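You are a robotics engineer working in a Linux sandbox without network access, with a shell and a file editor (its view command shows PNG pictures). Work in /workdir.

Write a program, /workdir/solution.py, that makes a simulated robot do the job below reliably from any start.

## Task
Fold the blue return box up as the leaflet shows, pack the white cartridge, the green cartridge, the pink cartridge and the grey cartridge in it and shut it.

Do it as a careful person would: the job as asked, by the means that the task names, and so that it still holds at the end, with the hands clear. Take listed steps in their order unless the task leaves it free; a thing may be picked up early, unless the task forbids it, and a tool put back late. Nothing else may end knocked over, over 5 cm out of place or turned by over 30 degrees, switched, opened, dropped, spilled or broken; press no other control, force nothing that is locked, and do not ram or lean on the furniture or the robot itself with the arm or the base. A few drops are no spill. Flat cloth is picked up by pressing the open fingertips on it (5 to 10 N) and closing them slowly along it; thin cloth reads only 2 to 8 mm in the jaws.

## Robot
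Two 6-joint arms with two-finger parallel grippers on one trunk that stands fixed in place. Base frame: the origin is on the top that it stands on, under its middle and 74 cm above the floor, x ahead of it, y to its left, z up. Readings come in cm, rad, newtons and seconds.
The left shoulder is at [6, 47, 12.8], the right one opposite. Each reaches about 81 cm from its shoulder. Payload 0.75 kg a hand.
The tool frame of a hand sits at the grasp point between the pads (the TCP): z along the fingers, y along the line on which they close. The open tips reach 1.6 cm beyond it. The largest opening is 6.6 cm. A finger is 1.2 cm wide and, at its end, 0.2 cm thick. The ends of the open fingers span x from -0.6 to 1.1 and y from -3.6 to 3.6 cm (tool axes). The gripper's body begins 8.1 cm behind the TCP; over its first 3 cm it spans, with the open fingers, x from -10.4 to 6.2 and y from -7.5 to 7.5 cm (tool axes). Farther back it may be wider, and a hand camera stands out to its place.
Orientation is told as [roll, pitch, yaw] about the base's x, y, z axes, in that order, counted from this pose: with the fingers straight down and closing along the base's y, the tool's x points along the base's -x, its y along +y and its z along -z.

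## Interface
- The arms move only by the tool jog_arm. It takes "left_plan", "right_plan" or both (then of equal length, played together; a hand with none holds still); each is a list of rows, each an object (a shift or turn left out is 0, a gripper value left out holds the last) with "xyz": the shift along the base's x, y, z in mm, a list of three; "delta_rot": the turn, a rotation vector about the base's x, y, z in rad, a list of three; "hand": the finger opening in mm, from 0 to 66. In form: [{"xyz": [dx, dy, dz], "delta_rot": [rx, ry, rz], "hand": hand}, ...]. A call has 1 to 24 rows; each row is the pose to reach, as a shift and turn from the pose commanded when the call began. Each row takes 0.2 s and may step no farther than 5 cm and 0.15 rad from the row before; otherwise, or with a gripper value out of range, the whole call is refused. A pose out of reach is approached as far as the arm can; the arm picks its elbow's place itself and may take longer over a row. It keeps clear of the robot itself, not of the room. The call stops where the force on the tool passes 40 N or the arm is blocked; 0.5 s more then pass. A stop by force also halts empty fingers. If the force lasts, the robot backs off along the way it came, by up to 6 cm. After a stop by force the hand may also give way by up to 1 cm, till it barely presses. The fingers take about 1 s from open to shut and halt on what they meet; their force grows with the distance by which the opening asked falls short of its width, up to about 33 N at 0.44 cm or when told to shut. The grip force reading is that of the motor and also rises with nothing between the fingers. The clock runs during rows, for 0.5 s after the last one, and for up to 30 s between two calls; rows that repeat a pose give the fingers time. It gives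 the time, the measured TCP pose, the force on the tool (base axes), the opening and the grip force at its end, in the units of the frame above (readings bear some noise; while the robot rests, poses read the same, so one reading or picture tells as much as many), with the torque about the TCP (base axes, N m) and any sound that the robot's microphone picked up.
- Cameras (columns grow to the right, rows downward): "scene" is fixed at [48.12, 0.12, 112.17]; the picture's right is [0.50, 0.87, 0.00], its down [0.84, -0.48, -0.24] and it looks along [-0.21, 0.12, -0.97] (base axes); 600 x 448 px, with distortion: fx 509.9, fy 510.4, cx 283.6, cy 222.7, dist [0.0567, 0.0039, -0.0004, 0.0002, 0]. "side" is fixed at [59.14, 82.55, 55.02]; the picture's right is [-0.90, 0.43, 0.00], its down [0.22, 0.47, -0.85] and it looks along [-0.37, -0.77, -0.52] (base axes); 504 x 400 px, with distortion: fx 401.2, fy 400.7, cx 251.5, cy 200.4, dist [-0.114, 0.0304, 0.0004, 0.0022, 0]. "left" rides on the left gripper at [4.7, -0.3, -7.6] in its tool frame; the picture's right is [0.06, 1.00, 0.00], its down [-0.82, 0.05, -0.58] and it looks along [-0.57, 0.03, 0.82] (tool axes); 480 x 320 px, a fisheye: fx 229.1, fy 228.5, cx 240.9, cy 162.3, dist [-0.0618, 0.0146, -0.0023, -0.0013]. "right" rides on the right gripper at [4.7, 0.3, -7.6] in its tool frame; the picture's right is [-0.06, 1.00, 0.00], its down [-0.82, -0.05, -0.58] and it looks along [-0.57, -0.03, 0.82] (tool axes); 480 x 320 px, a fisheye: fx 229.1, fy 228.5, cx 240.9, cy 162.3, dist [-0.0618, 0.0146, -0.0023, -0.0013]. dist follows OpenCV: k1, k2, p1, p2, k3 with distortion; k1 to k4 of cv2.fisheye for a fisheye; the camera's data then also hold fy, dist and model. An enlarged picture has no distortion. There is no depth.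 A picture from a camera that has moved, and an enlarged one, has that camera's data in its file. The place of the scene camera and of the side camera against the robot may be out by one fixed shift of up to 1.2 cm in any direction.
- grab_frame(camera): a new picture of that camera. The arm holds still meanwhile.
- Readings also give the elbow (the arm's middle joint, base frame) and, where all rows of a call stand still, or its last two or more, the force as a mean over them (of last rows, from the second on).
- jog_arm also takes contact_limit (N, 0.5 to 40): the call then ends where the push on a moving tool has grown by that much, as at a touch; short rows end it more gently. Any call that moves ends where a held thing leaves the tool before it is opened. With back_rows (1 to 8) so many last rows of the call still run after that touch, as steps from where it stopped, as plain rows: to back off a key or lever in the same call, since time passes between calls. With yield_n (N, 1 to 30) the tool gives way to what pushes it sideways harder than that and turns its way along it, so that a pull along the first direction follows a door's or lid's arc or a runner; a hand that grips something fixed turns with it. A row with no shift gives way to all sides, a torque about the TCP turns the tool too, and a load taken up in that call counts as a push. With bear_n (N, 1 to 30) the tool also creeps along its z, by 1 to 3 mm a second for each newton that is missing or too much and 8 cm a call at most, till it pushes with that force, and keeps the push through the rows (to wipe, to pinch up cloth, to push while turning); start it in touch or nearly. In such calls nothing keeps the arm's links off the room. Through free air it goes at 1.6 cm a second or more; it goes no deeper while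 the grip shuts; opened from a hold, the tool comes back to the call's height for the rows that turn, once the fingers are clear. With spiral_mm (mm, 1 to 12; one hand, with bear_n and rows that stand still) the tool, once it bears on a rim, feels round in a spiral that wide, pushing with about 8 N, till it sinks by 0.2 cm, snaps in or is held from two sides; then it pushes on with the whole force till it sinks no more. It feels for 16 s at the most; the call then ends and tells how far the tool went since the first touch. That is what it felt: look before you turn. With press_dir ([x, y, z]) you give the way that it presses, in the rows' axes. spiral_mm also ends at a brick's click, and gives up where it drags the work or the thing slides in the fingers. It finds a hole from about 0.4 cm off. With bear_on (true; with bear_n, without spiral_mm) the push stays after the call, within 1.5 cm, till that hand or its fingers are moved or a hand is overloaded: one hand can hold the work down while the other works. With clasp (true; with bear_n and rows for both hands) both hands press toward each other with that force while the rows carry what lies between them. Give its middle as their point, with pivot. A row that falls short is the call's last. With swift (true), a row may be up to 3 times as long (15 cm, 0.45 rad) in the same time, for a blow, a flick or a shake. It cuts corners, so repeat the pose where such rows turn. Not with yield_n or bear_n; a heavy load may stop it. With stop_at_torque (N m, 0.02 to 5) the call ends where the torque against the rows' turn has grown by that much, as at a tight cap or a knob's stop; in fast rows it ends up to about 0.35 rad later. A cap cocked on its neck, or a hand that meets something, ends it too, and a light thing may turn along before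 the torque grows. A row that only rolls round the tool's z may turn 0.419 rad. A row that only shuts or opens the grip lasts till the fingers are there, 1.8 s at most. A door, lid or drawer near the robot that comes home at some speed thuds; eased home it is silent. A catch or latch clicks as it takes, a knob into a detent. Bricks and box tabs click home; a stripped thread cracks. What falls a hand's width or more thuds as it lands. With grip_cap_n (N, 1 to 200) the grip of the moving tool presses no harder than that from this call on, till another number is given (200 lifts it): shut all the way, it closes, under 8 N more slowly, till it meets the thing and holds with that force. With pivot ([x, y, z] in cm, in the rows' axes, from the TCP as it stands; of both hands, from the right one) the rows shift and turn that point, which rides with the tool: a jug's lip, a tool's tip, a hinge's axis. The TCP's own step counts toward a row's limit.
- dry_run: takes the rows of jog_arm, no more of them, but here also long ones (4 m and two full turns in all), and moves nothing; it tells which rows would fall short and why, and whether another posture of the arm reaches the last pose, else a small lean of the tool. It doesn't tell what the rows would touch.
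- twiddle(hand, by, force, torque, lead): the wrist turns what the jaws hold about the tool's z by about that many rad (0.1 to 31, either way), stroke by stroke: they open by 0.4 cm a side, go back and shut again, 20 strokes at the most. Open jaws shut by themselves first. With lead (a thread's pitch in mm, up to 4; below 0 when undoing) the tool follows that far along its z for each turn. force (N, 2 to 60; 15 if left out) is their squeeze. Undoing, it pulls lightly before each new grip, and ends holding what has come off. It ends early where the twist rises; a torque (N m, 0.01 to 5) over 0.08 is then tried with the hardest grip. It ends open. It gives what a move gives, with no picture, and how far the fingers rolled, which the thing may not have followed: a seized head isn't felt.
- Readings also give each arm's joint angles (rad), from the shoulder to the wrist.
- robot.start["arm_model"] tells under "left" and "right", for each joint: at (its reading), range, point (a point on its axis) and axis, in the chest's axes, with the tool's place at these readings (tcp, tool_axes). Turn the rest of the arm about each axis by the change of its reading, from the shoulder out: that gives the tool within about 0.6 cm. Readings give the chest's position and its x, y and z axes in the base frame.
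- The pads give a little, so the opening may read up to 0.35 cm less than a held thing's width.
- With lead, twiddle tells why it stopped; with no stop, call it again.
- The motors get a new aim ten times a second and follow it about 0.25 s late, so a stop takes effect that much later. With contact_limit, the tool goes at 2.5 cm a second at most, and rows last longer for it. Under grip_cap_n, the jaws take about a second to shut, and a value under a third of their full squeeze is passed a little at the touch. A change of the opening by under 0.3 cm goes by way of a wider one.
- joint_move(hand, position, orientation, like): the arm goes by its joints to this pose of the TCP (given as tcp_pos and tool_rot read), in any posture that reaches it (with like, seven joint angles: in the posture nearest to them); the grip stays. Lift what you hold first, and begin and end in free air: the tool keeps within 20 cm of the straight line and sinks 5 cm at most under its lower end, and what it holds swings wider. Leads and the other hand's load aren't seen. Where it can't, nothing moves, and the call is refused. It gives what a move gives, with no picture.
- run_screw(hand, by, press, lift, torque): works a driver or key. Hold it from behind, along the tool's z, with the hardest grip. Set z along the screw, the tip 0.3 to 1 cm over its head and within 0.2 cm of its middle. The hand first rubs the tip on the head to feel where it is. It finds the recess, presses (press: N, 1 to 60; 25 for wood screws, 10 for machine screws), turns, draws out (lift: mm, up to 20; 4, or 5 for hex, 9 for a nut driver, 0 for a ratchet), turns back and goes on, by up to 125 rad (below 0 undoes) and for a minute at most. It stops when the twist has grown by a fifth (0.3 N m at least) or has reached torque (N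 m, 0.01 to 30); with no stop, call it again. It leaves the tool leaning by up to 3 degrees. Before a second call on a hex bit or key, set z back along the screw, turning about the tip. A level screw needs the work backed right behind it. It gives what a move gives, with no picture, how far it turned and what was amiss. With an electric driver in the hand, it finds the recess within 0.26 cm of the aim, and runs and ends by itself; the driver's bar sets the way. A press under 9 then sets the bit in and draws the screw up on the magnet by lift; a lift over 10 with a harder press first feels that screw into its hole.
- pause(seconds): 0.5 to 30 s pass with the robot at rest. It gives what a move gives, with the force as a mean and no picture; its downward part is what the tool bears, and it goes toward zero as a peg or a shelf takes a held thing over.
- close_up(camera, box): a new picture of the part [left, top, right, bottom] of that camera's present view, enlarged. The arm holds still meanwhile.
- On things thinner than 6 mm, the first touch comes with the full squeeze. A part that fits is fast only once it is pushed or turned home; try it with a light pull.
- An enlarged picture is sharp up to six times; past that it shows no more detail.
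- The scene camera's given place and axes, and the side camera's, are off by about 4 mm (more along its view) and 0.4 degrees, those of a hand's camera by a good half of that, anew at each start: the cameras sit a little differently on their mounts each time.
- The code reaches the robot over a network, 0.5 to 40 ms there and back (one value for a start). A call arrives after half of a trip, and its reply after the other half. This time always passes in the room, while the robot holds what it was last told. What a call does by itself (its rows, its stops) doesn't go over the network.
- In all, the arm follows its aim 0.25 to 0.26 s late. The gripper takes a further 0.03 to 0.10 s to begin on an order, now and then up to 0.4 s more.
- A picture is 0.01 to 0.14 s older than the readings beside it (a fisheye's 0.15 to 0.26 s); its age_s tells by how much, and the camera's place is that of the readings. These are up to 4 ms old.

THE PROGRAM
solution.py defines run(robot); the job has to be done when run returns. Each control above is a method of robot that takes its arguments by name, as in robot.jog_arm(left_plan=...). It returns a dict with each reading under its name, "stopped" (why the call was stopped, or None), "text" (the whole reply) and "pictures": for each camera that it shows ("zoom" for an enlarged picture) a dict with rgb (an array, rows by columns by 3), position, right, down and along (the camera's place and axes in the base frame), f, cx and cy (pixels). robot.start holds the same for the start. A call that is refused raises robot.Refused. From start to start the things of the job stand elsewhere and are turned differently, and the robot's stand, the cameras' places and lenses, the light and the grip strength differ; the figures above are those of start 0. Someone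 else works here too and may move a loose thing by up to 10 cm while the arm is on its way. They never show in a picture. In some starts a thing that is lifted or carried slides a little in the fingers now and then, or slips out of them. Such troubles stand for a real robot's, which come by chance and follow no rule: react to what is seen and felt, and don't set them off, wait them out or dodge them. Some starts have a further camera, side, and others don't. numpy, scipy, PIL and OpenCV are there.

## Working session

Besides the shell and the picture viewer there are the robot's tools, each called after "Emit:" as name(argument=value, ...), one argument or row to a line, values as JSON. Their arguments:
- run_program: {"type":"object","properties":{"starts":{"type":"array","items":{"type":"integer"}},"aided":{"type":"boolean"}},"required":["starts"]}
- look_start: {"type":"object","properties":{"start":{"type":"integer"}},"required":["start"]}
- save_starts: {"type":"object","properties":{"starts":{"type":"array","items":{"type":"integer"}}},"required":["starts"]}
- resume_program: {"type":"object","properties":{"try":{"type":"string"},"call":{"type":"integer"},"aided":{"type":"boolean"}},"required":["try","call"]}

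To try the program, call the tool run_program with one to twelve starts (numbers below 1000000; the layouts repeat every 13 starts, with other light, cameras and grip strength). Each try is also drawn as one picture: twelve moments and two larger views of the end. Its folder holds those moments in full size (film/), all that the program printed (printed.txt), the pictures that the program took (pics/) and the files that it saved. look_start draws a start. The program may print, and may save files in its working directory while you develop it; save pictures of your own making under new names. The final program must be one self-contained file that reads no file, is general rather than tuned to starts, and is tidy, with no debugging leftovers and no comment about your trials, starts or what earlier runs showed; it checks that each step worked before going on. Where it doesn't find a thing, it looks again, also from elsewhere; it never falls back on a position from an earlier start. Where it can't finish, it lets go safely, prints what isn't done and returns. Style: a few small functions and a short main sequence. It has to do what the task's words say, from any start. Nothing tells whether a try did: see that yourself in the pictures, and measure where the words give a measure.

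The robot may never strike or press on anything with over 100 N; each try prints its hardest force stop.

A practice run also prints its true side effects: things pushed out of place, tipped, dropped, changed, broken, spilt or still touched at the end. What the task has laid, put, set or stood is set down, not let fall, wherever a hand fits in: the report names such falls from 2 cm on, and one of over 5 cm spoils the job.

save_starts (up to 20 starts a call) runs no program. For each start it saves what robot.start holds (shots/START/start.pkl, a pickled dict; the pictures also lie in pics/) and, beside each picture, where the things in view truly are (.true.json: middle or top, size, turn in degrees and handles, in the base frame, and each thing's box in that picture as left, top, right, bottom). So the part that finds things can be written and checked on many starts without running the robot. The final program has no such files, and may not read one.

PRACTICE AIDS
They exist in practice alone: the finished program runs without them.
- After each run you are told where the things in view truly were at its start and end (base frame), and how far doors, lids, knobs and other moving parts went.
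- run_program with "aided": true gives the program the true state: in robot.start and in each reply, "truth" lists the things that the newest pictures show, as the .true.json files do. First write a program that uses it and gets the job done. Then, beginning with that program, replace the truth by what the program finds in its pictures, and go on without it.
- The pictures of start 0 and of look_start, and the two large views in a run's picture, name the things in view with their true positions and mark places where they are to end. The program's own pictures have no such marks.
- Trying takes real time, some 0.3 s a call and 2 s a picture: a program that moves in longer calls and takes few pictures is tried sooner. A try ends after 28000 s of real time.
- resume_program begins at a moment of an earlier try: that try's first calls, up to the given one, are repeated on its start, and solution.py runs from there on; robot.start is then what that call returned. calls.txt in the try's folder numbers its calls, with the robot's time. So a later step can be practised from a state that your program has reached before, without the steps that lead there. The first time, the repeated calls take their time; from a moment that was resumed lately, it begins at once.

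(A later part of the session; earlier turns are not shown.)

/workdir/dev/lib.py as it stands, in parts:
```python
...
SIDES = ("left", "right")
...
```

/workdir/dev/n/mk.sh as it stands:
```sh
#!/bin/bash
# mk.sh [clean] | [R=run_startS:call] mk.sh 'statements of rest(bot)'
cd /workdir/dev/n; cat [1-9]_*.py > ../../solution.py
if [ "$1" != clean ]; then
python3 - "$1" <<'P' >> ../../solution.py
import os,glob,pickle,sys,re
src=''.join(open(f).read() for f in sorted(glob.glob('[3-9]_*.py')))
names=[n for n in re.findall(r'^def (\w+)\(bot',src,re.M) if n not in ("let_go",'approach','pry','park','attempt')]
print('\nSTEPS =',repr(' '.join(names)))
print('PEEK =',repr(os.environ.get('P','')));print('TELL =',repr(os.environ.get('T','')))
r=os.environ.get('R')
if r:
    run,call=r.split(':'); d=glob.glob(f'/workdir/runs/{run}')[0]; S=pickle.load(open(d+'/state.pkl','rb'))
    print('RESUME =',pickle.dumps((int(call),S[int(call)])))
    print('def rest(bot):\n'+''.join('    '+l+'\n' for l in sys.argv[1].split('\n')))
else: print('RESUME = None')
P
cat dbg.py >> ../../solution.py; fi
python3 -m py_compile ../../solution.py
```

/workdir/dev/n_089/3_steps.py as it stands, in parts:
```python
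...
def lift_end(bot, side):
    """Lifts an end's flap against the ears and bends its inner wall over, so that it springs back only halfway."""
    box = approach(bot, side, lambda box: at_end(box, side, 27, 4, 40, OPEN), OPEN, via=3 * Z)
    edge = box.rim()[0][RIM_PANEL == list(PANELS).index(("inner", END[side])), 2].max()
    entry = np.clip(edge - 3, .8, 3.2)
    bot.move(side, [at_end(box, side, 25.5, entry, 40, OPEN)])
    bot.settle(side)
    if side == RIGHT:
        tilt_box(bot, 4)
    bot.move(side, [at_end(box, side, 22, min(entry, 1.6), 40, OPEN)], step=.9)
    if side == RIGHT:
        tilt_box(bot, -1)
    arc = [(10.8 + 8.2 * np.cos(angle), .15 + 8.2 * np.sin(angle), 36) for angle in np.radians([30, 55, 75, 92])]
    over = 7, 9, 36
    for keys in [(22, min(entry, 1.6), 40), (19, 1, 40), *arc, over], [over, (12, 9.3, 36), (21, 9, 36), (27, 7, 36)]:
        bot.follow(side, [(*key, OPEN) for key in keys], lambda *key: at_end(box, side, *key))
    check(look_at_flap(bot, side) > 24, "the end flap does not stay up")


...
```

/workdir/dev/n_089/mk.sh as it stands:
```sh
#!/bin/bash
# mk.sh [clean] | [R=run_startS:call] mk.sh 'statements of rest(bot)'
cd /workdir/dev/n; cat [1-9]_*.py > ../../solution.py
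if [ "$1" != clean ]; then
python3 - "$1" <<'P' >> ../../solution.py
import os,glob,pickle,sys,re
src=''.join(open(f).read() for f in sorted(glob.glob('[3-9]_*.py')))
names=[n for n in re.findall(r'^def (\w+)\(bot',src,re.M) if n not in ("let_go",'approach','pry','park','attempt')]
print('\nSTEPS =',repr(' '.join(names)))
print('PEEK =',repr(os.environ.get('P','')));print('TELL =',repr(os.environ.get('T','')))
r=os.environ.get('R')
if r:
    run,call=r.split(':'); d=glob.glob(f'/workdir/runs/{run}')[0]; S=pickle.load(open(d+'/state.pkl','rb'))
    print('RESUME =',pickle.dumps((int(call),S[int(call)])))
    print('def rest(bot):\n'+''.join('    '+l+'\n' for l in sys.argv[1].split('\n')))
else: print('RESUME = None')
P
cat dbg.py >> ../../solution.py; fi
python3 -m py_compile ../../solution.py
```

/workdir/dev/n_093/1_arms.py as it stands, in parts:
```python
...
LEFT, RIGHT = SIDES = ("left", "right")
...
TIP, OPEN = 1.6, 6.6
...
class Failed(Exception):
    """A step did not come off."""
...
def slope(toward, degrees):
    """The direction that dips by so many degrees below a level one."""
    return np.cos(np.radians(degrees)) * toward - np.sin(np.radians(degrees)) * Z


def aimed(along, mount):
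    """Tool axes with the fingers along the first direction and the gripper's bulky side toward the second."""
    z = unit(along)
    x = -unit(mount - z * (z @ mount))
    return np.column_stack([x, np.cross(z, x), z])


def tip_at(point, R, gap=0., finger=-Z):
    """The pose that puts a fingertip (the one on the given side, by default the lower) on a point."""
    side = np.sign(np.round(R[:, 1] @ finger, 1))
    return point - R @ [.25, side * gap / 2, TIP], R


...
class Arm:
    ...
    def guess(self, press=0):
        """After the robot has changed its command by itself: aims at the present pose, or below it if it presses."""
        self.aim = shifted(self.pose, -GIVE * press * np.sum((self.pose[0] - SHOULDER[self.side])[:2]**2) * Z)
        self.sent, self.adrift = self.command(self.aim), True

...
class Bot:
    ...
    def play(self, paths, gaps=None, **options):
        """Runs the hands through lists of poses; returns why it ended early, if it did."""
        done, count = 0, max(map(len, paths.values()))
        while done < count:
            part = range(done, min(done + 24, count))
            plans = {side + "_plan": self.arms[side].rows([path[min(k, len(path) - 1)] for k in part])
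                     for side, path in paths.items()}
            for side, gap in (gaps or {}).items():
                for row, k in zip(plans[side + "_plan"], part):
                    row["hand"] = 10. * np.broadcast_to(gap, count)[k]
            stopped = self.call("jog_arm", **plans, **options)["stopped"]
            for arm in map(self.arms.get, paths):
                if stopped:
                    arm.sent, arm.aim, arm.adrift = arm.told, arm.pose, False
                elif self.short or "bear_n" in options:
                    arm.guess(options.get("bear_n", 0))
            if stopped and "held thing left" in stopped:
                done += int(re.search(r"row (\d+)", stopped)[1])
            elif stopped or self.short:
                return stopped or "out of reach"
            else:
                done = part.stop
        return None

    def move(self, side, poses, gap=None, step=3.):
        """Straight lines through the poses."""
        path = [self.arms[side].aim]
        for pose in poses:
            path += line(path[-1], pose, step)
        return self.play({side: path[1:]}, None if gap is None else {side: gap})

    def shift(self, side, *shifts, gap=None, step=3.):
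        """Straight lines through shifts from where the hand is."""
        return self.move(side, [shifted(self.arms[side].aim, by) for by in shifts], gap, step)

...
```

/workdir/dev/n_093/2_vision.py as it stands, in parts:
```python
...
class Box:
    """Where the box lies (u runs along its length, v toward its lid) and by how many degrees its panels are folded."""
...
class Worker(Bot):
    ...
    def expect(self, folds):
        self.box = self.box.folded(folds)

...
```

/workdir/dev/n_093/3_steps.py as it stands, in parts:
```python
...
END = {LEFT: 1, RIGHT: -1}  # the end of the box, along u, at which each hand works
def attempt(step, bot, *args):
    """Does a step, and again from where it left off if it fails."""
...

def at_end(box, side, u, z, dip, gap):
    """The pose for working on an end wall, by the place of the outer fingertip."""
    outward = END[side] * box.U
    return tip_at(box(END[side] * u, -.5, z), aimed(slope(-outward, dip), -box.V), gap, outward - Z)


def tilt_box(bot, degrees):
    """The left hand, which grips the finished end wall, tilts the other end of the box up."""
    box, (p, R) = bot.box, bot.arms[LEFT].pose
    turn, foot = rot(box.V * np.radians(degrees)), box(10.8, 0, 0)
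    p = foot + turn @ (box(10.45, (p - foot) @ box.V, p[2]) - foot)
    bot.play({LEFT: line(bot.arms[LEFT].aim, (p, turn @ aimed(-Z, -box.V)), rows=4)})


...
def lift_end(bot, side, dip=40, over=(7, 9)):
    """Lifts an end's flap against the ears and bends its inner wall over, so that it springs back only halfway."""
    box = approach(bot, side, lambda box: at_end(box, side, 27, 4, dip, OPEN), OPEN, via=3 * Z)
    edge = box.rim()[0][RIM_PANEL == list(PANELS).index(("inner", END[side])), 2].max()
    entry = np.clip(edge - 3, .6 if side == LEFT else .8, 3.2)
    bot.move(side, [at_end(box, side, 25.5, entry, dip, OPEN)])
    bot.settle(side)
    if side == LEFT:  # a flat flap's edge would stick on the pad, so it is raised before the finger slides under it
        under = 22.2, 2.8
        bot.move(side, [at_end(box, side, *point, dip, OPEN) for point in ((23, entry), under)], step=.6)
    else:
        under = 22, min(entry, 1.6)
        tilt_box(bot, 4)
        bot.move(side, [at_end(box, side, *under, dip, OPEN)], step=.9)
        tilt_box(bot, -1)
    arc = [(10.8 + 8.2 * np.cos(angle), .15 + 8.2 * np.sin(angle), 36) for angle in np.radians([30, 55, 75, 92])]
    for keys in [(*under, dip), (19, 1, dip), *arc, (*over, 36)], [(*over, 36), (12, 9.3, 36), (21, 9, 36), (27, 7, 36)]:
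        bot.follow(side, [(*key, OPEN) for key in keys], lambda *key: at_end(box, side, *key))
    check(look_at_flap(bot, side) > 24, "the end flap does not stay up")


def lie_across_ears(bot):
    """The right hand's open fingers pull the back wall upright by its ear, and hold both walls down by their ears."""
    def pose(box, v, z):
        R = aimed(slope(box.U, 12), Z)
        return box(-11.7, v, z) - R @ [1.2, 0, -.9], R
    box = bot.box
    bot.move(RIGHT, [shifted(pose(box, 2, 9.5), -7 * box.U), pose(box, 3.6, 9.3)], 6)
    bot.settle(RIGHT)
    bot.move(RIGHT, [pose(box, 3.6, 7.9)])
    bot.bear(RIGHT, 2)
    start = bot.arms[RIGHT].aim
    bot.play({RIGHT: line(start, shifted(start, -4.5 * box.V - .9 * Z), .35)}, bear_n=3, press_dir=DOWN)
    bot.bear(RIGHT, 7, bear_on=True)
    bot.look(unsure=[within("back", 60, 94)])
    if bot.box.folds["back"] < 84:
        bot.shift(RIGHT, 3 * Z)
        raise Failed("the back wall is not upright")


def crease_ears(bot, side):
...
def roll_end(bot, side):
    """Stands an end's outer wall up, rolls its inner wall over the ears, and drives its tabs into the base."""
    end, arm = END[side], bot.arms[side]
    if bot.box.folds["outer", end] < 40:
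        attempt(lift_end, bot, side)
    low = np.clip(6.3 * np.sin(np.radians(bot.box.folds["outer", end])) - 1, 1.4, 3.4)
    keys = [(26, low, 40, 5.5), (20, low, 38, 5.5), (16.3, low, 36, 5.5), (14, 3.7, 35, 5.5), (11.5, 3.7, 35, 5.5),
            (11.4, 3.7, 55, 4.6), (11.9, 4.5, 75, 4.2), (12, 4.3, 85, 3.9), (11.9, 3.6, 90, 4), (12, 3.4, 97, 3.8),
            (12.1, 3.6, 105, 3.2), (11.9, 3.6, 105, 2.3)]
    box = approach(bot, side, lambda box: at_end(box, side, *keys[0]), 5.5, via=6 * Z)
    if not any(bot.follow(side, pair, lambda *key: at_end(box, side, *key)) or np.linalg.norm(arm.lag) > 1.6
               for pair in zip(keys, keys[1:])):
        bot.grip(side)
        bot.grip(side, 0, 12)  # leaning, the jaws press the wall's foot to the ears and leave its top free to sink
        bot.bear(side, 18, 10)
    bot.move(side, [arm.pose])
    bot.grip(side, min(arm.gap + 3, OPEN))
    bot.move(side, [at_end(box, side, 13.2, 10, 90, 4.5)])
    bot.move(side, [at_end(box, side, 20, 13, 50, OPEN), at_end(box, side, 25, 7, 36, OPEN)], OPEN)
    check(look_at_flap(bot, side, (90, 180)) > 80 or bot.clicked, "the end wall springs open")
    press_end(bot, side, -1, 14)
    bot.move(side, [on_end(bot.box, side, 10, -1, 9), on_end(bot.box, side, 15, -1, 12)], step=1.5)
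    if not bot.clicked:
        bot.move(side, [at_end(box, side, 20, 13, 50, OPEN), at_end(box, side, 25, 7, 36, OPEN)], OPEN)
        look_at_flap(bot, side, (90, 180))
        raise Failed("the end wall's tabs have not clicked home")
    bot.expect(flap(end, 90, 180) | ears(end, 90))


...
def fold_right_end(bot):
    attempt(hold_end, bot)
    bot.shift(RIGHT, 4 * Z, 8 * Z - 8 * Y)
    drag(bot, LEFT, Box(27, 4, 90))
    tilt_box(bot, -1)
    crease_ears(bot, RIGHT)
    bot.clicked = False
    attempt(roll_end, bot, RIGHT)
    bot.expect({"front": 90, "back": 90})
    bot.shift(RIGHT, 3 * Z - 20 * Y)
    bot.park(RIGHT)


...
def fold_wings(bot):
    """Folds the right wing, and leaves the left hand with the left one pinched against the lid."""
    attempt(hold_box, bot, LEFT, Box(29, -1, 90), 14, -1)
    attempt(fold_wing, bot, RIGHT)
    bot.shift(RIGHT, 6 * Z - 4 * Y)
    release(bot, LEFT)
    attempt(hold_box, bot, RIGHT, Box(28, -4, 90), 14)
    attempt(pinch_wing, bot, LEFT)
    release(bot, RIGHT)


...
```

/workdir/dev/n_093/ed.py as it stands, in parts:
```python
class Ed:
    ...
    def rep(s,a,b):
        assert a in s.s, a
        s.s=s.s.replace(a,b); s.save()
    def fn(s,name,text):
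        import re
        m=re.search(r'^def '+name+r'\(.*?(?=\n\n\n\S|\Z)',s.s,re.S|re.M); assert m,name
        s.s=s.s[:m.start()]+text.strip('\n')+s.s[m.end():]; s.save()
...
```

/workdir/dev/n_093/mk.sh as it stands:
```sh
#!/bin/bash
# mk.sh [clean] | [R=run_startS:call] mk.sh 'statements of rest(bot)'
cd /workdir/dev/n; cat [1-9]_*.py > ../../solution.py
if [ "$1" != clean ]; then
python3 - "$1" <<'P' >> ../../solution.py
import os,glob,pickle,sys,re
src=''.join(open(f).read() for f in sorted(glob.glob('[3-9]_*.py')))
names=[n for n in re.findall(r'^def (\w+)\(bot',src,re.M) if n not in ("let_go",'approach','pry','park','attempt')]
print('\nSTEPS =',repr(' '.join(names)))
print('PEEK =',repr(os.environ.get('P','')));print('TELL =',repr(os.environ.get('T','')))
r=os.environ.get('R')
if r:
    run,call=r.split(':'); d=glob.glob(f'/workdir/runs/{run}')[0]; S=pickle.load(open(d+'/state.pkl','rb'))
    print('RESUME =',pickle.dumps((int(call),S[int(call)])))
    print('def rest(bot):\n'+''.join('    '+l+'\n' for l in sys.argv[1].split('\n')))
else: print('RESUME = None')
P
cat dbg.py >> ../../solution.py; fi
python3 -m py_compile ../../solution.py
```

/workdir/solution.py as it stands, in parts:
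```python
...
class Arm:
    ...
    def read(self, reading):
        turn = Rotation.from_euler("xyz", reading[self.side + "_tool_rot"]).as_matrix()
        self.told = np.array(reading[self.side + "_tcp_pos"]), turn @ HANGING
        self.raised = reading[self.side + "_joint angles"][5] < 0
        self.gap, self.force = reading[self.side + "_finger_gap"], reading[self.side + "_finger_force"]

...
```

```bash
cd /workdir/dev/n; cat ed.py; python3 - <<'E'
from ed import Ed
e=Ed('3_')
e.fn('at_end','''def at_end(box, side, u, z, dip, gap):
    """The pose for working on an end wall, by the place of the outer fingertip."""
    outward = END[side] * box.U
    lean = np.interp(dip, [55, 90], [0, .16]) * box.V  # keeps the forearm off the upright lid
    return tip_at(box(END[side] * u, -.5, z), aimed(slope(-outward, dip) + lean, -box.V), gap, outward - Z)
'''.replace('lean =','skew =').replace('+ lean','+ skew'))
e.rep('''    if side == LEFT:  # a flat flap's edge would stick on the pad, so it is raised before the finger slides under it
        under = 22.2, 2.8
        bot.move(side, [at_end(box, side, *point, dip, OPEN) for point in ((23, entry), under)], step=.6)
    else:
        under = 22, min(entry, 1.6)
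        tilt_box(bot, 4)
        bot.move(side, [at_end(box, side, *under, dip, OPEN)], step=.9)
        tilt_box(bot, -1)
''','''    if side == RIGHT:
        tilt_box(bot, 4)
    under = 22.2, 3  # a flat flap's edge would stick on the pad, so it is raised before the finger slides under it
    bot.move(side, [at_end(box, side, *point, dip, OPEN) for point in ((23, entry), under)], step=.6)
    if side == RIGHT:
        tilt_box(bot, -1)
''')
e.rep('''            (12.1, 3.6, 105, 3.2), (11.9, 3.6, 105, 2.3)]''','''            (12.4, 2.7, 103, 3.5), (12.2, 2.4, 103, 2.5)]''')
e.rep('''        raise Failed("the back wall is not upright")
''','''        raise Failed("the back wall is not upright")
    bot.expect({"back": 90})
''')
e.rep('''    bot.expect({"front": 90, "back": 90})
    bot.shift(RIGHT, 3 * Z - 20 * Y)''','''    bot.shift(RIGHT, 3 * Z - 20 * Y)''')
e.rep('Box(29, -1, 90), 14, -1','Box(29, 3, 90), 14, -1')
e=Ed('1_')
e.rep('''                    arm.guess(options.get("bear_n", 0))
''','''                    arm.guess(options.get("bear_n", 0))
            if stopped and "passed its limit" in stopped:
                for side in set(SIDES) - set(paths):
                    self.arms[side].guess()
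''')
E
grep -n '"front"' 3_steps.py; grep -E "^(30|33|41)[0-9] >>" ../../runs/095_start55/log.txt
R=095_start55:305 T="roll_end['left']" ./mk.sh "$(cat <<'E'
bot.expect({"back": 90})
bot.clicked = False
roll_end(bot, LEFT)
fold_right_end(bot)
E
)"
```

```text
class Ed:
    def __init__(s,n): import glob; s.p=glob.glob(f'/workdir/dev/n/{n}*.py')[0]; s.s=open(s.p).read()
    def rep(s,a,b):
        assert a in s.s, a
        s.s=s.s.replace(a,b); s.save()
    def fn(s,name,text):
        import re
        m=re.search(r'^def '+name+r'\(.*?(?=\n\n\n\S|\Z)',s.s,re.S|re.M); assert m,name
        s.s=s.s[:m.start()]+text.strip('\n')+s.s[m.end():]; s.save()
    def save(s): open(s.p,'w').write(s.s.rstrip('\n')+'\n')
61:    bot.expect({"front": 90})
205:WALL = {1: "back", -1: "front"}  # by their side along v
455:    bot.expect({"front": 81})
305 >> roll_end['left'] t 428
305 >> lift_end['left'] t 428
332 >> look_at_flap['left'] t 454
415 >> look_at_flap['left', '.'] t 500
418 >> roll_end['left'] t 501
```

Emit:
resume_program(
  try="095_start55",
  call=305,
  aided=true,
)

```text
start 55: the program ran to its end; ended at 694 s after 227 calls; force stops 0; side effects: filter box right side is still touched; filter box right inner is still touched; picture: runs/096_start55/film.png
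truly, at the start (base frame, cm): blue return box middle [25.6, -5.8, 0.2], turned 63.0 degrees; white cartridge middle [29.5, 45.2, 1.5], turned -153.0 degrees; blue return box inside top [25.3, -5.6, 0.3], turned 63.0 degrees; green cartridge middle [32.2, 39.1, 1.5], turned -159.0 degrees; pink cartridge middle [35.0, 33.0, 1.5], turned -153.0 degrees; grey cartridge middle [37.8, 26.9, 1.5], turned -159.0 degrees; blue return box right outer wall middle [32.0, 6.7, 0.2], turned to 0.0 degrees (shut 90.0, open 0.0); blue return box right wall top middle [33.6, 9.8, 0.2], turned to 0.0 degrees (shut 90.0, open 0.0); blue return box front wall middle [34.3, -10.3, 0.2], turned to 0.0 degrees (shut 90.0, open 0.0); blue return box right front ear middle [40.4, 1.8, 0.2], turned to -0.0 degrees (shut 90.0, open 0.0); blue return box back wall middle [16.9, -1.3, 0.2], turned to -0.0 degrees (shut 90.0, open 0.0); blue return box right back ear middle [23.2, 10.6, 0.2], turned to 0.0 degrees (shut 90.0, open 0.0); blue return box right inner wall middle [35.2, 12.8, 0.2], turned to 0.0 degrees (shut 90.0, open 0.0); blue return box left outer wall middle [19.2, -18.2, 0.2], turned to 0.0 degrees (shut 90.0, open 0.0); blue return box right lid wing middle [13.7, 13.9, 0.2], turned to 0.0 degrees (shut 90.0, open 0.0); blue return box lid middle [8.3, 3.1, 0.2], turned to -0.0 degrees (shut 90.0, open 0.0)
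truly, at the end (base frame, cm): blue return box middle [28.0, 2.9, 0.2], turned 90.0 degrees; white cartridge middle [29.5, 45.2, 1.5], turned -153.0 degrees; blue return box inside top [27.6, 2.9, 0.3], turned 90.0 degrees; green cartridge middle [32.2, 39.1, 1.5], turned -159.0 degrees; pink cartridge middle [35.0, 33.0, 1.5], turned -153.0 degrees; grey cartridge middle [37.8, 26.9, 1.5], turned -159.0 degrees; blue return box right outer wall middle [28.0, 13.8, 3.3], turned to 90.2 degrees (shut 90.0, open 0.0); blue return box right inner wall middle [28.0, 13.1, 3.3], turned to 87.2 degrees (shut 90.0, open 0.0); blue return box right wall top middle [28.0, 13.4, 6.4], turned to 93.3 degrees (shut 90.0, open 0.0); blue return box right back ear middle [24.3, 13.4, 3.1], turned to 89.8 degrees (shut 90.0, open 0.0); blue return box right front ear middle [31.9, 13.5, 3.4], turned to 89.8 degrees (shut 90.0, open 0.0); blue return box right lid wing middle [21.4, 15.0, 13.1], turned to 0.8 degrees (shut 90.0, open 0.0); blue return box back wall middle [21.4, 2.9, 3.3], turned to 90.6 degrees (shut 90.0, open 0.0); blue return box front wall middle [34.9, 3.0, 3.3], turned to 85.8 degrees (shut 90.0, open 0.0); blue return box lid middle [21.4, 2.9, 13.0], turned to -0.7 degrees (shut 90.0, open 0.0); blue return box left inner wall middle [28.0, -7.2, 3.3], turned to 85.4 degrees (shut 90.0, open 0.0)
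truly, parts that move: blue return box right outer wall turns from 90 (shut) to 0 (open) degrees: 0 at the start, -0.3 to 91.1 on the way, 90.2 at the end; blue return box right wall top turns from 90 (shut) to 0 (open) degrees: 0 at the start, -0.1 to 98.1 on the way, 93.3 at the end; blue return box front wall turns from 90 (shut) to 0 (open) degrees: 0 at the start, 0 to 92 on the way, 85.8 at the end; blue return box right front ear turns from 90 (shut) to 0 (open) degrees: -0 at the start, -19.8 to 111.5 on the way, 89.8 at the end; blue return box back wall turns from 90 (shut) to 0 (open) degrees: -0 at the start, -0 to 91.2 on the way, 90.6 at the end; blue return box right back ear turns from 90 (shut) to 0 (open) degrees: 0 at the start, -20.8 to 125.1 on the way, 89.8 at the end; blue return box right inner wall turns from 90 (shut) to 0 (open) degrees: 0 at the start, 0 to 111.4 on the way, 87.2 at the end; blue return box left outer wall turns from 90 (shut) to 0 (open) degrees: 0 at the start, -1.7 to 90.9 on the way, 89.6 at the end
calls 532
```

```bash
cd /workdir/dev/n; ./lg.sh 096_start55 | grep -v " lag " | sed 's/FB -\/- //; s/ears.*//' | cut -c1-140 | tail -n +12
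```

```text
350 tell l tip [12.6 -0.4 5.6] F [-8 9 4] gap 5.43 f 0.0 [0.3 -0.2 0.2] oti 88/10/12 
354 tell l tip [10.2 -0.7 5.8] F [-7 12 5] gap 5.44 f 0.0 [0.4 -0.2 0.2] oti 90/38/26 
358 tell l tip [9.3 -0.5 5] F [-8 8 4] gap 4.67 f 0.9 [0.4 -0.2 0.2] oti 90/74/27 
362 tell l tip [9.8 -0.5 4.8] F [-7 11 1] gap 4.18 f 0.2 [0.4 -0.2 0.2] oti 88/94/26 
366 tell l tip [9.8 -0.4 4.2] F [-9 12 2] gap 3.97 f 1.0 [0.4 -0.2 0.2] oti 89/98/36 
370 tell l tip [9.8 -0.3 3.1] F [-9 14 1] gap 3.96 f 0.8 [0.4 -0.2 0.2] oti 89/98/48 
374 tell l tip [10 -0.3 2.6] F [-10 16 0] gap 3.82 f 0.8 [0.4 -0.2 0.2] oti 89/98/57 
378 tell l tip [10.2 -0.3 2.3] F [-8 12 4] gap 3.62 f 1.9 [0.4 -0.2 0.2] oti 89/98/63 
379 ! stopped in row 4 (left hand): the held thing left the tool
382 tell l tip [10.8 -0.2 2.1] F [-2 5 -2] gap 2.49 f 0.0 [0.3 0.1 0.2] oti 89/76/94 
386 tell l tip [10.8 -0.4 2.4] F [8 -12 0] gap 1.3 f 20.7 tilt 1 [0.4 -0.1 0.2] oti 90/69/111 
386 grip 0.0 l tip [10.8 -0.4 2.4] F [8 -12 0] gap 1.3
390 tell l tip [10.8 -0.4 2.4] F [11 -17 1] gap 1.31 f 13.1 tilt 1 [0.4 -0.1 0.2] oti 90/69/111 
390 grip 0 l tip [10.8 -0.4 2.4] F [11 -17 1] gap 1.31
394 tell l tip [10.8 -0.7 1.4] F [2 4 17] gap 1.32 f 12.1 [0.5 -0.2 -0.8] oti 90/79/102 
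394 bear 18 l tip [10.8 -0.7 1.4] F [2 4 17] gap 1.32
399 tell l tip [10.4 -0.6 2.6] F [-5 10 -1] gap 4.08 f 0.1 tilt 1 [0.5 -0.2 -0.8] oti 90/79/100 
399 grip 4.11 l tip [10.4 -0.6 2.6] F [-5 10 -1] gap 4.08
403 tell l tip [10.7 -0.2 9.5] F [9 -15 -0] gap 4.08 f 0.0 [0.5 -0.2 -0.8] oti 90/79/100 
407 tell l tip [22.7 -0.1 10.3] F [0 -2 6] gap 6.57 f 0.0 [0.5 -0.2 -0.8] oti -/-/- FB 91/91 
407 >> look_at_flap['left', '.'] t 494
410 look l [29.3 -4.9 86] L=-0/-0 i+=90 o+=88 t+=89 be-=65/86
410 >> press_end['left', -1, 14] t 495
417 ! heard: click, click
417 bear 14 l tip [9.1 -1.1 6.5] F [-3 6 18] gap 0.0
421 tell l tip [15.7 -0.9 11.8] F [10 -8 -4] gap 0.0 f 16.0 [0.1 -0.2 -0] oti 90/93/86 FB 91/- 
421 >> fold_right_end[] t 517
421 >> hold_end[] t 517
424 look l [28.9 -4.8 86.1] err [-0.5 0.3 0.1] be+=90 fe+=90 i+=90/86 o+=90/90 t+=90/93
428 grip 0.0 l tip [10.5 -0.1 2.8] F [0 -3 6] gap 0.87
429 >> drag['left', '.'] t 528
430 look [28.8 -4.9 86.2] err [-0.6 0.2 0.2] be+=90/90 fe+=90/90 fe-=70/73
433 look [27.6 3.7 89.6] tilt 1
433 >> tilt_box[-1] t 532
434 >> crease_
442 look r [27.6 3.6 89.9] be-=65/66
457 look r [27.3 3.6 90.3] be-=81 fe-=85/87 o-=-1
475 look r [27.4 3.5 89.1] F=90/85 be-=85 fe-=90/91 o-=1
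475 >> roll_end['right'] t 596
475 >> lift_end['right'] t 596
486 >> tilt_box[4] t 607
488 >> tilt_box[-1] t 611
491 >> look_at_flap['right'] t 621
494 look r [27.9 3.8 90.7] L=2 o-=47 t-=12/25 i-=11/1
513 grip 0.0 r tip [-11.1 -0.7 2] F [6 12 5] gap 1.42
514 grip 0 r tip [-11.1 -0.7 2] F [7 13 5] gap 1.43
515 ! heard: click, click
515 bear 18 r tip [-11 -0.9 1.4] F [-2 -2 18] gap 1.41
517 grip 4.31 r tip [-11 -0.9 2.1] F [-5 -9 -0] gap 4.3
519 >> look_at_flap['right', '.'] t 668
522 look r [27.7 3.4 90.2] o-=93 t-=90/80 i-=90
522 >> press_end['right', -1, 14] t 669
529 bear 14 r tip [-9.2 -1 6.8] F [-5 -5 19] gap 0.0
```

```bash
cd /workdir/dev/n; python3 - <<'E'
from ed import Ed
e=Ed('3_')
e.rep('(12.4, 2.7, 103, 3.5), (12.2, 2.4, 103, 2.5)]','(12.4, 2.9, 103, 3.5), (12.15, 2.6, 103, 2.5)]')
E
R=095_start55:418 T="roll_end['left']" ./mk.sh "$(cat <<'E'
bot.expect({"back": 90})
bot.clicked = False
attempt(roll_end, bot, LEFT)
E
)"
```

```text
(no output)
```

Emit:
resume_program(
  try="095_start55",
  call=418,
  aided=true,
)

```text
start 55: the program ran to its end; ended at 686 s after 306 calls; force stops 0; side effects: filter box left front ear is still touched; filter box left back ear is still touched; picture: runs/097_start55/film.png
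truly, at the start (base frame, cm): blue return box middle [25.6, -5.8, 0.2], turned 63.0 degrees; white cartridge middle [29.5, 45.2, 1.5], turned -153.0 degrees; blue return box inside top [25.3, -5.6, 0.3], turned 63.0 degrees; green cartridge middle [32.2, 39.1, 1.5], turned -159.0 degrees; pink cartridge middle [35.0, 33.0, 1.5], turned -153.0 degrees; grey cartridge middle [37.8, 26.9, 1.5], turned -159.0 degrees; blue return box right outer wall middle [32.0, 6.7, 0.2], turned to 0.0 degrees (shut 90.0, open 0.0); blue return box right wall top middle [33.6, 9.8, 0.2], turned to 0.0 degrees (shut 90.0, open 0.0); blue return box front wall middle [34.3, -10.3, 0.2], turned to 0.0 degrees (shut 90.0, open 0.0); blue return box right front ear middle [40.4, 1.8, 0.2], turned to -0.0 degrees (shut 90.0, open 0.0); blue return box back wall middle [16.9, -1.3, 0.2], turned to -0.0 degrees (shut 90.0, open 0.0); blue return box right back ear middle [23.2, 10.6, 0.2], turned to 0.0 degrees (shut 90.0, open 0.0); blue return box right inner wall middle [35.2, 12.8, 0.2], turned to 0.0 degrees (shut 90.0, open 0.0); blue return box left outer wall middle [19.2, -18.2, 0.2], turned to 0.0 degrees (shut 90.0, open 0.0); blue return box right lid wing middle [13.7, 13.9, 0.2], turned to 0.0 degrees (shut 90.0, open 0.0); blue return box lid middle [8.3, 3.1, 0.2], turned to -0.0 degrees (shut 90.0, open 0.0)
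truly, at the end (base frame, cm): blue return box middle [30.1, -4.7, 0.2], turned 84.0 degrees; white cartridge middle [29.5, 45.2, 1.5], turned -153.0 degrees; blue return box inside top [29.7, -4.7, 0.3], turned 84.0 degrees; green cartridge middle [32.2, 39.1, 1.5], turned -159.0 degrees; pink cartridge middle [35.0, 33.0, 1.5], turned -153.0 degrees; grey cartridge middle [37.8, 26.9, 1.5], turned -159.0 degrees; blue return box left front ear middle [32.7, -16.4, 3.1], turned to 73.6 degrees (shut 90.0, open 0.0); blue return box left back ear middle [25.3, -15.7, 3.1], turned to 72.7 degrees (shut 90.0, open 0.0); blue return box left outer wall middle [28.8, -18.7, 0.2], turned to 0.8 degrees (shut 90.0, open 0.0); blue return box left lid wing middle [22.4, -16.1, 13.1], turned to -1.1 degrees (shut 90.0, open 0.0); blue return box left wall top middle [28.4, -22.1, 0.2], turned to -0.0 degrees (shut 90.0, open 0.0); blue return box front wall middle [36.7, -5.4, 3.3], turned to 91.2 degrees (shut 90.0, open 0.0); blue return box back wall middle [23.5, -4.1, 3.3], turned to 91.2 degrees (shut 90.0, open 0.0); blue return box left inner wall middle [28.1, -25.6, 0.3], turned to -0.0 degrees (shut 90.0, open 0.0); blue return box lid middle [23.6, -4.1, 13.0], turned to -1.0 degrees (shut 90.0, open 0.0); blue return box right lid wing middle [24.8, 7.9, 13.1], turned to 0.8 degrees (shut 90.0, open 0.0)
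truly, parts that move: blue return box right outer wall turns from 90 (shut) to 0 (open) degrees: 0 at the start, 0 to 90.5 on the way, 89.6 at the end; blue return box right wall top turns from 90 (shut) to 0 (open) degrees: 0 at the start, 0 to 98.2 on the way, 93.7 at the end; blue return box front wall turns from 90 (shut) to 0 (open) degrees: 0 at the start, 0 to 91.2 on the way, 91.2 at the end; blue return box right front ear turns from 90 (shut) to 0 (open) degrees: -0 at the start, -0 to 90.6 on the way, 89.6 at the end; blue return box back wall turns from 90 (shut) to 0 (open) degrees: -0 at the start, -0 to 91.2 on the way, 91.2 at the end; blue return box right back ear turns from 90 (shut) to 0 (open) degrees: 0 at the start, 0 to 90.3 on the way, 90.3 at the end; blue return box right inner wall turns from 90 (shut) to 0 (open) degrees: 0 at the start, 0 to 110 on the way, 85.6 at the end; blue return box left outer wall turns from 90 (shut) to 0 (open) degrees: 0 at the start, 0 to 3 on the way, 0.8 at the end
Trying again: the end wall's tabs have not clicked home.
Trying again: the end wall's tabs have not clicked home.
FAILED 724  the end wall's tabs have not clicked home
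calls 724
```

```bash
cd /workdir/dev/n; ./lg.sh 097_start55 | grep -v " lag " | sed 's/FB -\/- //; s/ears.*//' | cut -c1-130 | grep -vE "gap 5\.|grip" | head -70
```

```text
419 >> roll_end['left'] t 503
421 look [29 -4.9 86.5] err [-0.4 0 0.5] tilt 1 be+=86 B=90/91 L=2/-2 fe+=88 F=90/90 i+=58 o+=51 t+=53 be-=65/86 fe-=70/88
429 look l [29 -4.9 86.3] err [-0.4 0.1 0.3] tilt 1 o+=51/90 t+=53/80
449 tell l tip [9.6 -0.4 4.5] F [-6 6 3] gap 4.62 f 0.2 tilt 1 [0.4 -0.1 -0.3] oti 90/80/99 
453 tell l tip [10 -0.4 4.4] F [-9 13 -1] gap 4.21 f 0.0 [0.4 -0.1 -0.3] oti 90/80/99 
457 tell l tip [10.2 -0.4 3.7] F [-5 8 1] gap 3.89 f 0.2 [0.4 -0.1 -0.3] oti 90/80/99 
461 tell l tip [10 -0.4 2.9] F [-10 17 -1] gap 3.89 f 0.1 [0.4 -0.1 -0.3] oti 90/80/99 
465 tell l tip [10.3 -0.4 2.4] F [-9 18 -1] gap 3.81 f 0.1 [0.4 -0.1 -0.3] oti 90/80/99 FB 90/- 
469 tell l tip [10.8 -0.5 1.7] F [-7 12 1] gap 3.46 f 0.0 [0.4 -0.1 -0.3] oti 90/80/99 FB 90/- 
473 tell l tip [11.3 -0.3 1] F [12 -22 -2] gap 2.5 f 0.3 [0.4 -0.1 -0.3] oti 90/80/99 FB 90/- 
477 tell l tip [11 -0.3 1.7] F [5 -9 -2] gap 1.33 f 20.8 tilt 2 [0.3 0.1 -0.3] oti 90/81/100 FB 90/- 
481 tell l tip [11 -0.3 1.8] F [0 -2 -3] gap 1.32 f 12.9 tilt 2 [0.4 0.1 -0.3] oti 90/81/100 FB 90/- 
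485 tell l tip [11.1 -0.7 0.6] F [0 1 21] gap 1.42 f 11.9 [0.5 0 -0.3] oti 90/81/100 FB 90/- 
485 bear 18 l tip [11.1 -0.7 0.6] F [0 1 21] gap 1.42
490 tell l tip [11 -0.8 1.3] F [-5 8 -1] gap 4.24 f 0.1 tilt 1 [0.5 0 -1.3] oti 90/81/99 FB 90/- 
494 tell l tip [11.3 -0.3 8.9] F [6 -10 -3] gap 4.24 f 0.0 tilt 1 [0.5 0 -1.3] oti 90/81/99 
498 tell l tip [22.8 -0.5 9.8] F [1 -1 4] gap 6.59 f 0.0 tilt 1 [0.5 0 -1.3] oti -/81/- FB 90/91 
498 >> look_at_flap['left', '.'] t 540
501 look l [29.3 -4.7 85.4] tilt 1 L=-2/-1 i+=90 o+=87 t+=90/81 be-=65/83 fe-=70/84
501 >> press_end['left', -1, 14] t 542
508 bear 14 l tip [9.2 -1.1 6.5] F [-4 9 20] gap 0.0
512 tell l tip [15.4 -0.8 11.7] F [10 -8 -4] gap 0.0 f 16.1 [0.2 -0 -0.4] oti 90/94/86 FB 91/- 
516 tell l tip [23.5 0.6 10] F [1 -2 4] gap 6.61 f 0.0 [0.2 -0 -0.4] oti -/94/- FB 91/91 
516 >> look_at_flap['left', '.'] t 561
519 look l [29 -4.5 85.3] err [-0.5 0.2 0.3] L=-4/-1 o+=88 t+=89/94
519 FAILED roll_end the end wall's tabs have not clicked home
519 >> roll_end['left'] t 562
521 look [29 -4.6 85.4] err [-0.5 0.2 0.4]
532 look l [29 -4.5 85.3] err [-0.5 0.2 0.3]
552 tell l tip [9.4 -0.3 5] F [-9 10 1] gap 4.62 f 0.1 [0.5 -0.2 -0.3] oti 90/94/86 
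556 tell l tip [10 -0.5 4.9] F [-9 12 -2] gap 4.28 f 0.0 [0.5 -0.2 -0.3] oti 90/94/86 
560 tell l tip [10.1 -0.4 4.3] F [-8 11 -1] gap 3.91 f 0.0 [0.5 -0.2 -0.3] oti 90/94/86 
564 tell l tip [10 -0.4 3.4] F [-10 16 -1] gap 3.99 f 0.2 [0.5 -0.2 -0.3] oti 90/94/86 
568 tell l tip [10.2 -0.4 3] F [-10 15 -2] gap 3.87 f 0.0 [0.5 -0.2 -0.3] oti 90/94/86 
572 tell l tip [10.8 -0.5 2.3] F [-11 20 -0] gap 3.53 f 0.1 [0.5 -0.2 -0.3] oti 90/94/86 
576 tell l tip [11.1 -0.4 1.9] F [12 -20 -0] gap 2.5 f 0.0 [0.5 -0.2 -0.3] oti 90/94/86 
580 tell l tip [10.9 -0.3 2.2] F [6 -12 0] gap 1.36 f 20.6 tilt 1 [0.5 -0.1 0.7] oti 90/94/87 FB 91/- 
584 tell l tip [10.9 -0.3 2.2] F [8 -19 -0] gap 1.36 f 12.8 tilt 1 [0.5 -0.1 -0.3] oti 90/94/87 FB 91/- 
588 tell l tip [10.9 -0.7 1.2] F [1 0 17] gap 1.41 f 12.6 [0.5 -0.1 -0.3] oti 90/94/87 FB 91/- 
588 bear 18 l tip [10.9 -0.7 1.2] F [1 0 17] gap 1.41
593 tell l tip [10.7 -0.8 2.2] F [-4 9 -0] gap 4.15 f 0.1 tilt 3 [0.6 -0.1 -0.3] oti 90/92/87 FB 91/- 
597 tell l tip [11.1 -0.4 9.2] F [11 -18 0] gap 4.15 f 0.1 tilt 3 [0.6 -0.1 -0.3] oti 90/92/87 
601 tell l tip [23 -0.3 10.2] F [1 -2 4] gap 6.58 f 0.1 tilt 2 [0.6 -0.1 -0.3] oti -/92/- FB 91/91 
601 >> look_at_flap['left', '.'] t 604
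604 look l [29.2 -4.6 85.1] err [-0.4 0 0.1] tilt 2 L=-3/-1 o+=87 t+=90/92 fe-=70/85
604 >> press_end['left', -1, 14] t 606
611 bear 14 l tip [9.2 -1.3 6.5] F [-5 8 19] gap 0.01
615 tell l tip [15.5 -0.7 11.8] F [10 -8 -4] gap 0.01 f 16.5 [0.4 -0 -0.1] oti 90/94/86 FB 91/- 
619 tell l tip [23.6 -0 10.2] F [2 -2 5] gap 6.6 f 0.1 [0.4 -0 -0.1] oti -/94/- FB 91/91 
619 >> look_at_flap['left', '.'] t 624
622 look l [29.4 -4.4 84.7] L=-1/-1 o+=88 be-=65/77 fe-=70/78
622 FAILED roll_end the end wall's tabs have not clicked home
622 >> roll_end['left'] t 625
624 look [29.1 -4.4 84.8] err [-0.5 0.2 -0.2]
635 look l [29.1 -4.4 84.7] err [-0.5 0.3 -0.3]
655 tell l tip [9.6 -0.3 4.9] F [-9 9 0] gap 4.62 f 0.1 [0.5 -0.3 0.3] oti 90/94/86 
659 tell l tip [10.1 -0.5 4.7] F [-7 10 -0] gap 4.15 f 0.1 [0.5 -0.3 0.3] oti 90/94/86 
663 tell l tip [10.3 -0.5 4.2] F [-10 15 -2] gap 3.97 f 0.0 [0.5 -0.3 0.3] oti 90/94/86 
667 tell l tip [10.1 -0.4 3.2] F [-10 16 -2] gap 3.97 f 0.0 [0.5 -0.3 0.3] oti 90/94/86 
671 tell l tip [10.3 -0.5 2.8] F [-10 18 -1] gap 3.86 f 0.0 [0.5 -0.3 0.3] oti 90/94/86 
675 tell l tip [11 -0.5 2.1] F [-11 20 -1] gap 3.53 f 0.0 [0.5 -0.3 0.3] oti 90/94/86 
679 tell l tip [11.2 -0.5 1.8] F [8 -13 -1] gap 2.5 f 0.9 [0.5 -0.3 0.3] oti 90/94/86 
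683 tell l tip [11 -0.3 1.9] F [7 -13 0] gap 1.43 f 21.0 tilt 1 [0.5 0 0.3] oti 90/94/87 
687 tell l tip [11 -0.4 1.9] F [10 -20 1] gap 1.42 f 12.6 tilt 1 [0.5 0 0.3] oti 90/94/87 
691 tell l tip [11 -0.7 1.2] F [-0 1 18] gap 1.41 f 13.0 [0.5 -0.1 0.3] oti 90/94/87 
691 bear 18 l tip [11 -0.7 1.2] F [-0 1 18] gap 1.41
696 tell l tip [10.9 -0.8 2] F [-7 11 -1] gap 4.21 f 0.0 tilt 2 [0.6 0 0.3] oti 90/93/87 
700 tell l tip [11.1 -0.4 9] F [10 -14 -2] gap 4.21 f 0.1 tilt 2 [0.6 0 0.3] oti 90/93/87 
704 tell l tip [23 -0.4 9.8] F [0 -1 4] gap 6.62 f 0.0 tilt 2 [0.6 0 0.3] oti -/93/- FB 91/91 
704 >> look_at_flap['left', '.'] t 667
```

```bash
cd /workdir/dev/n; python3 - <<'E'
from ed import Ed
e=Ed('1_')
e.rep('''        if "left_tcp_pos" in reply:
            for arm in self.arms.values():
                arm.read(reply)
            self.clicked |= "click" in reply["text"]
''','''        self.clicked |= "click" in reply["text"]
        if "left_tcp_pos" in reply:
            for arm in self.arms.values():
                arm.read(reply)
''')
E
./mk.sh clean && cp ../../solution.py ../sol_098.py && echo ok
```

```text
ok
```

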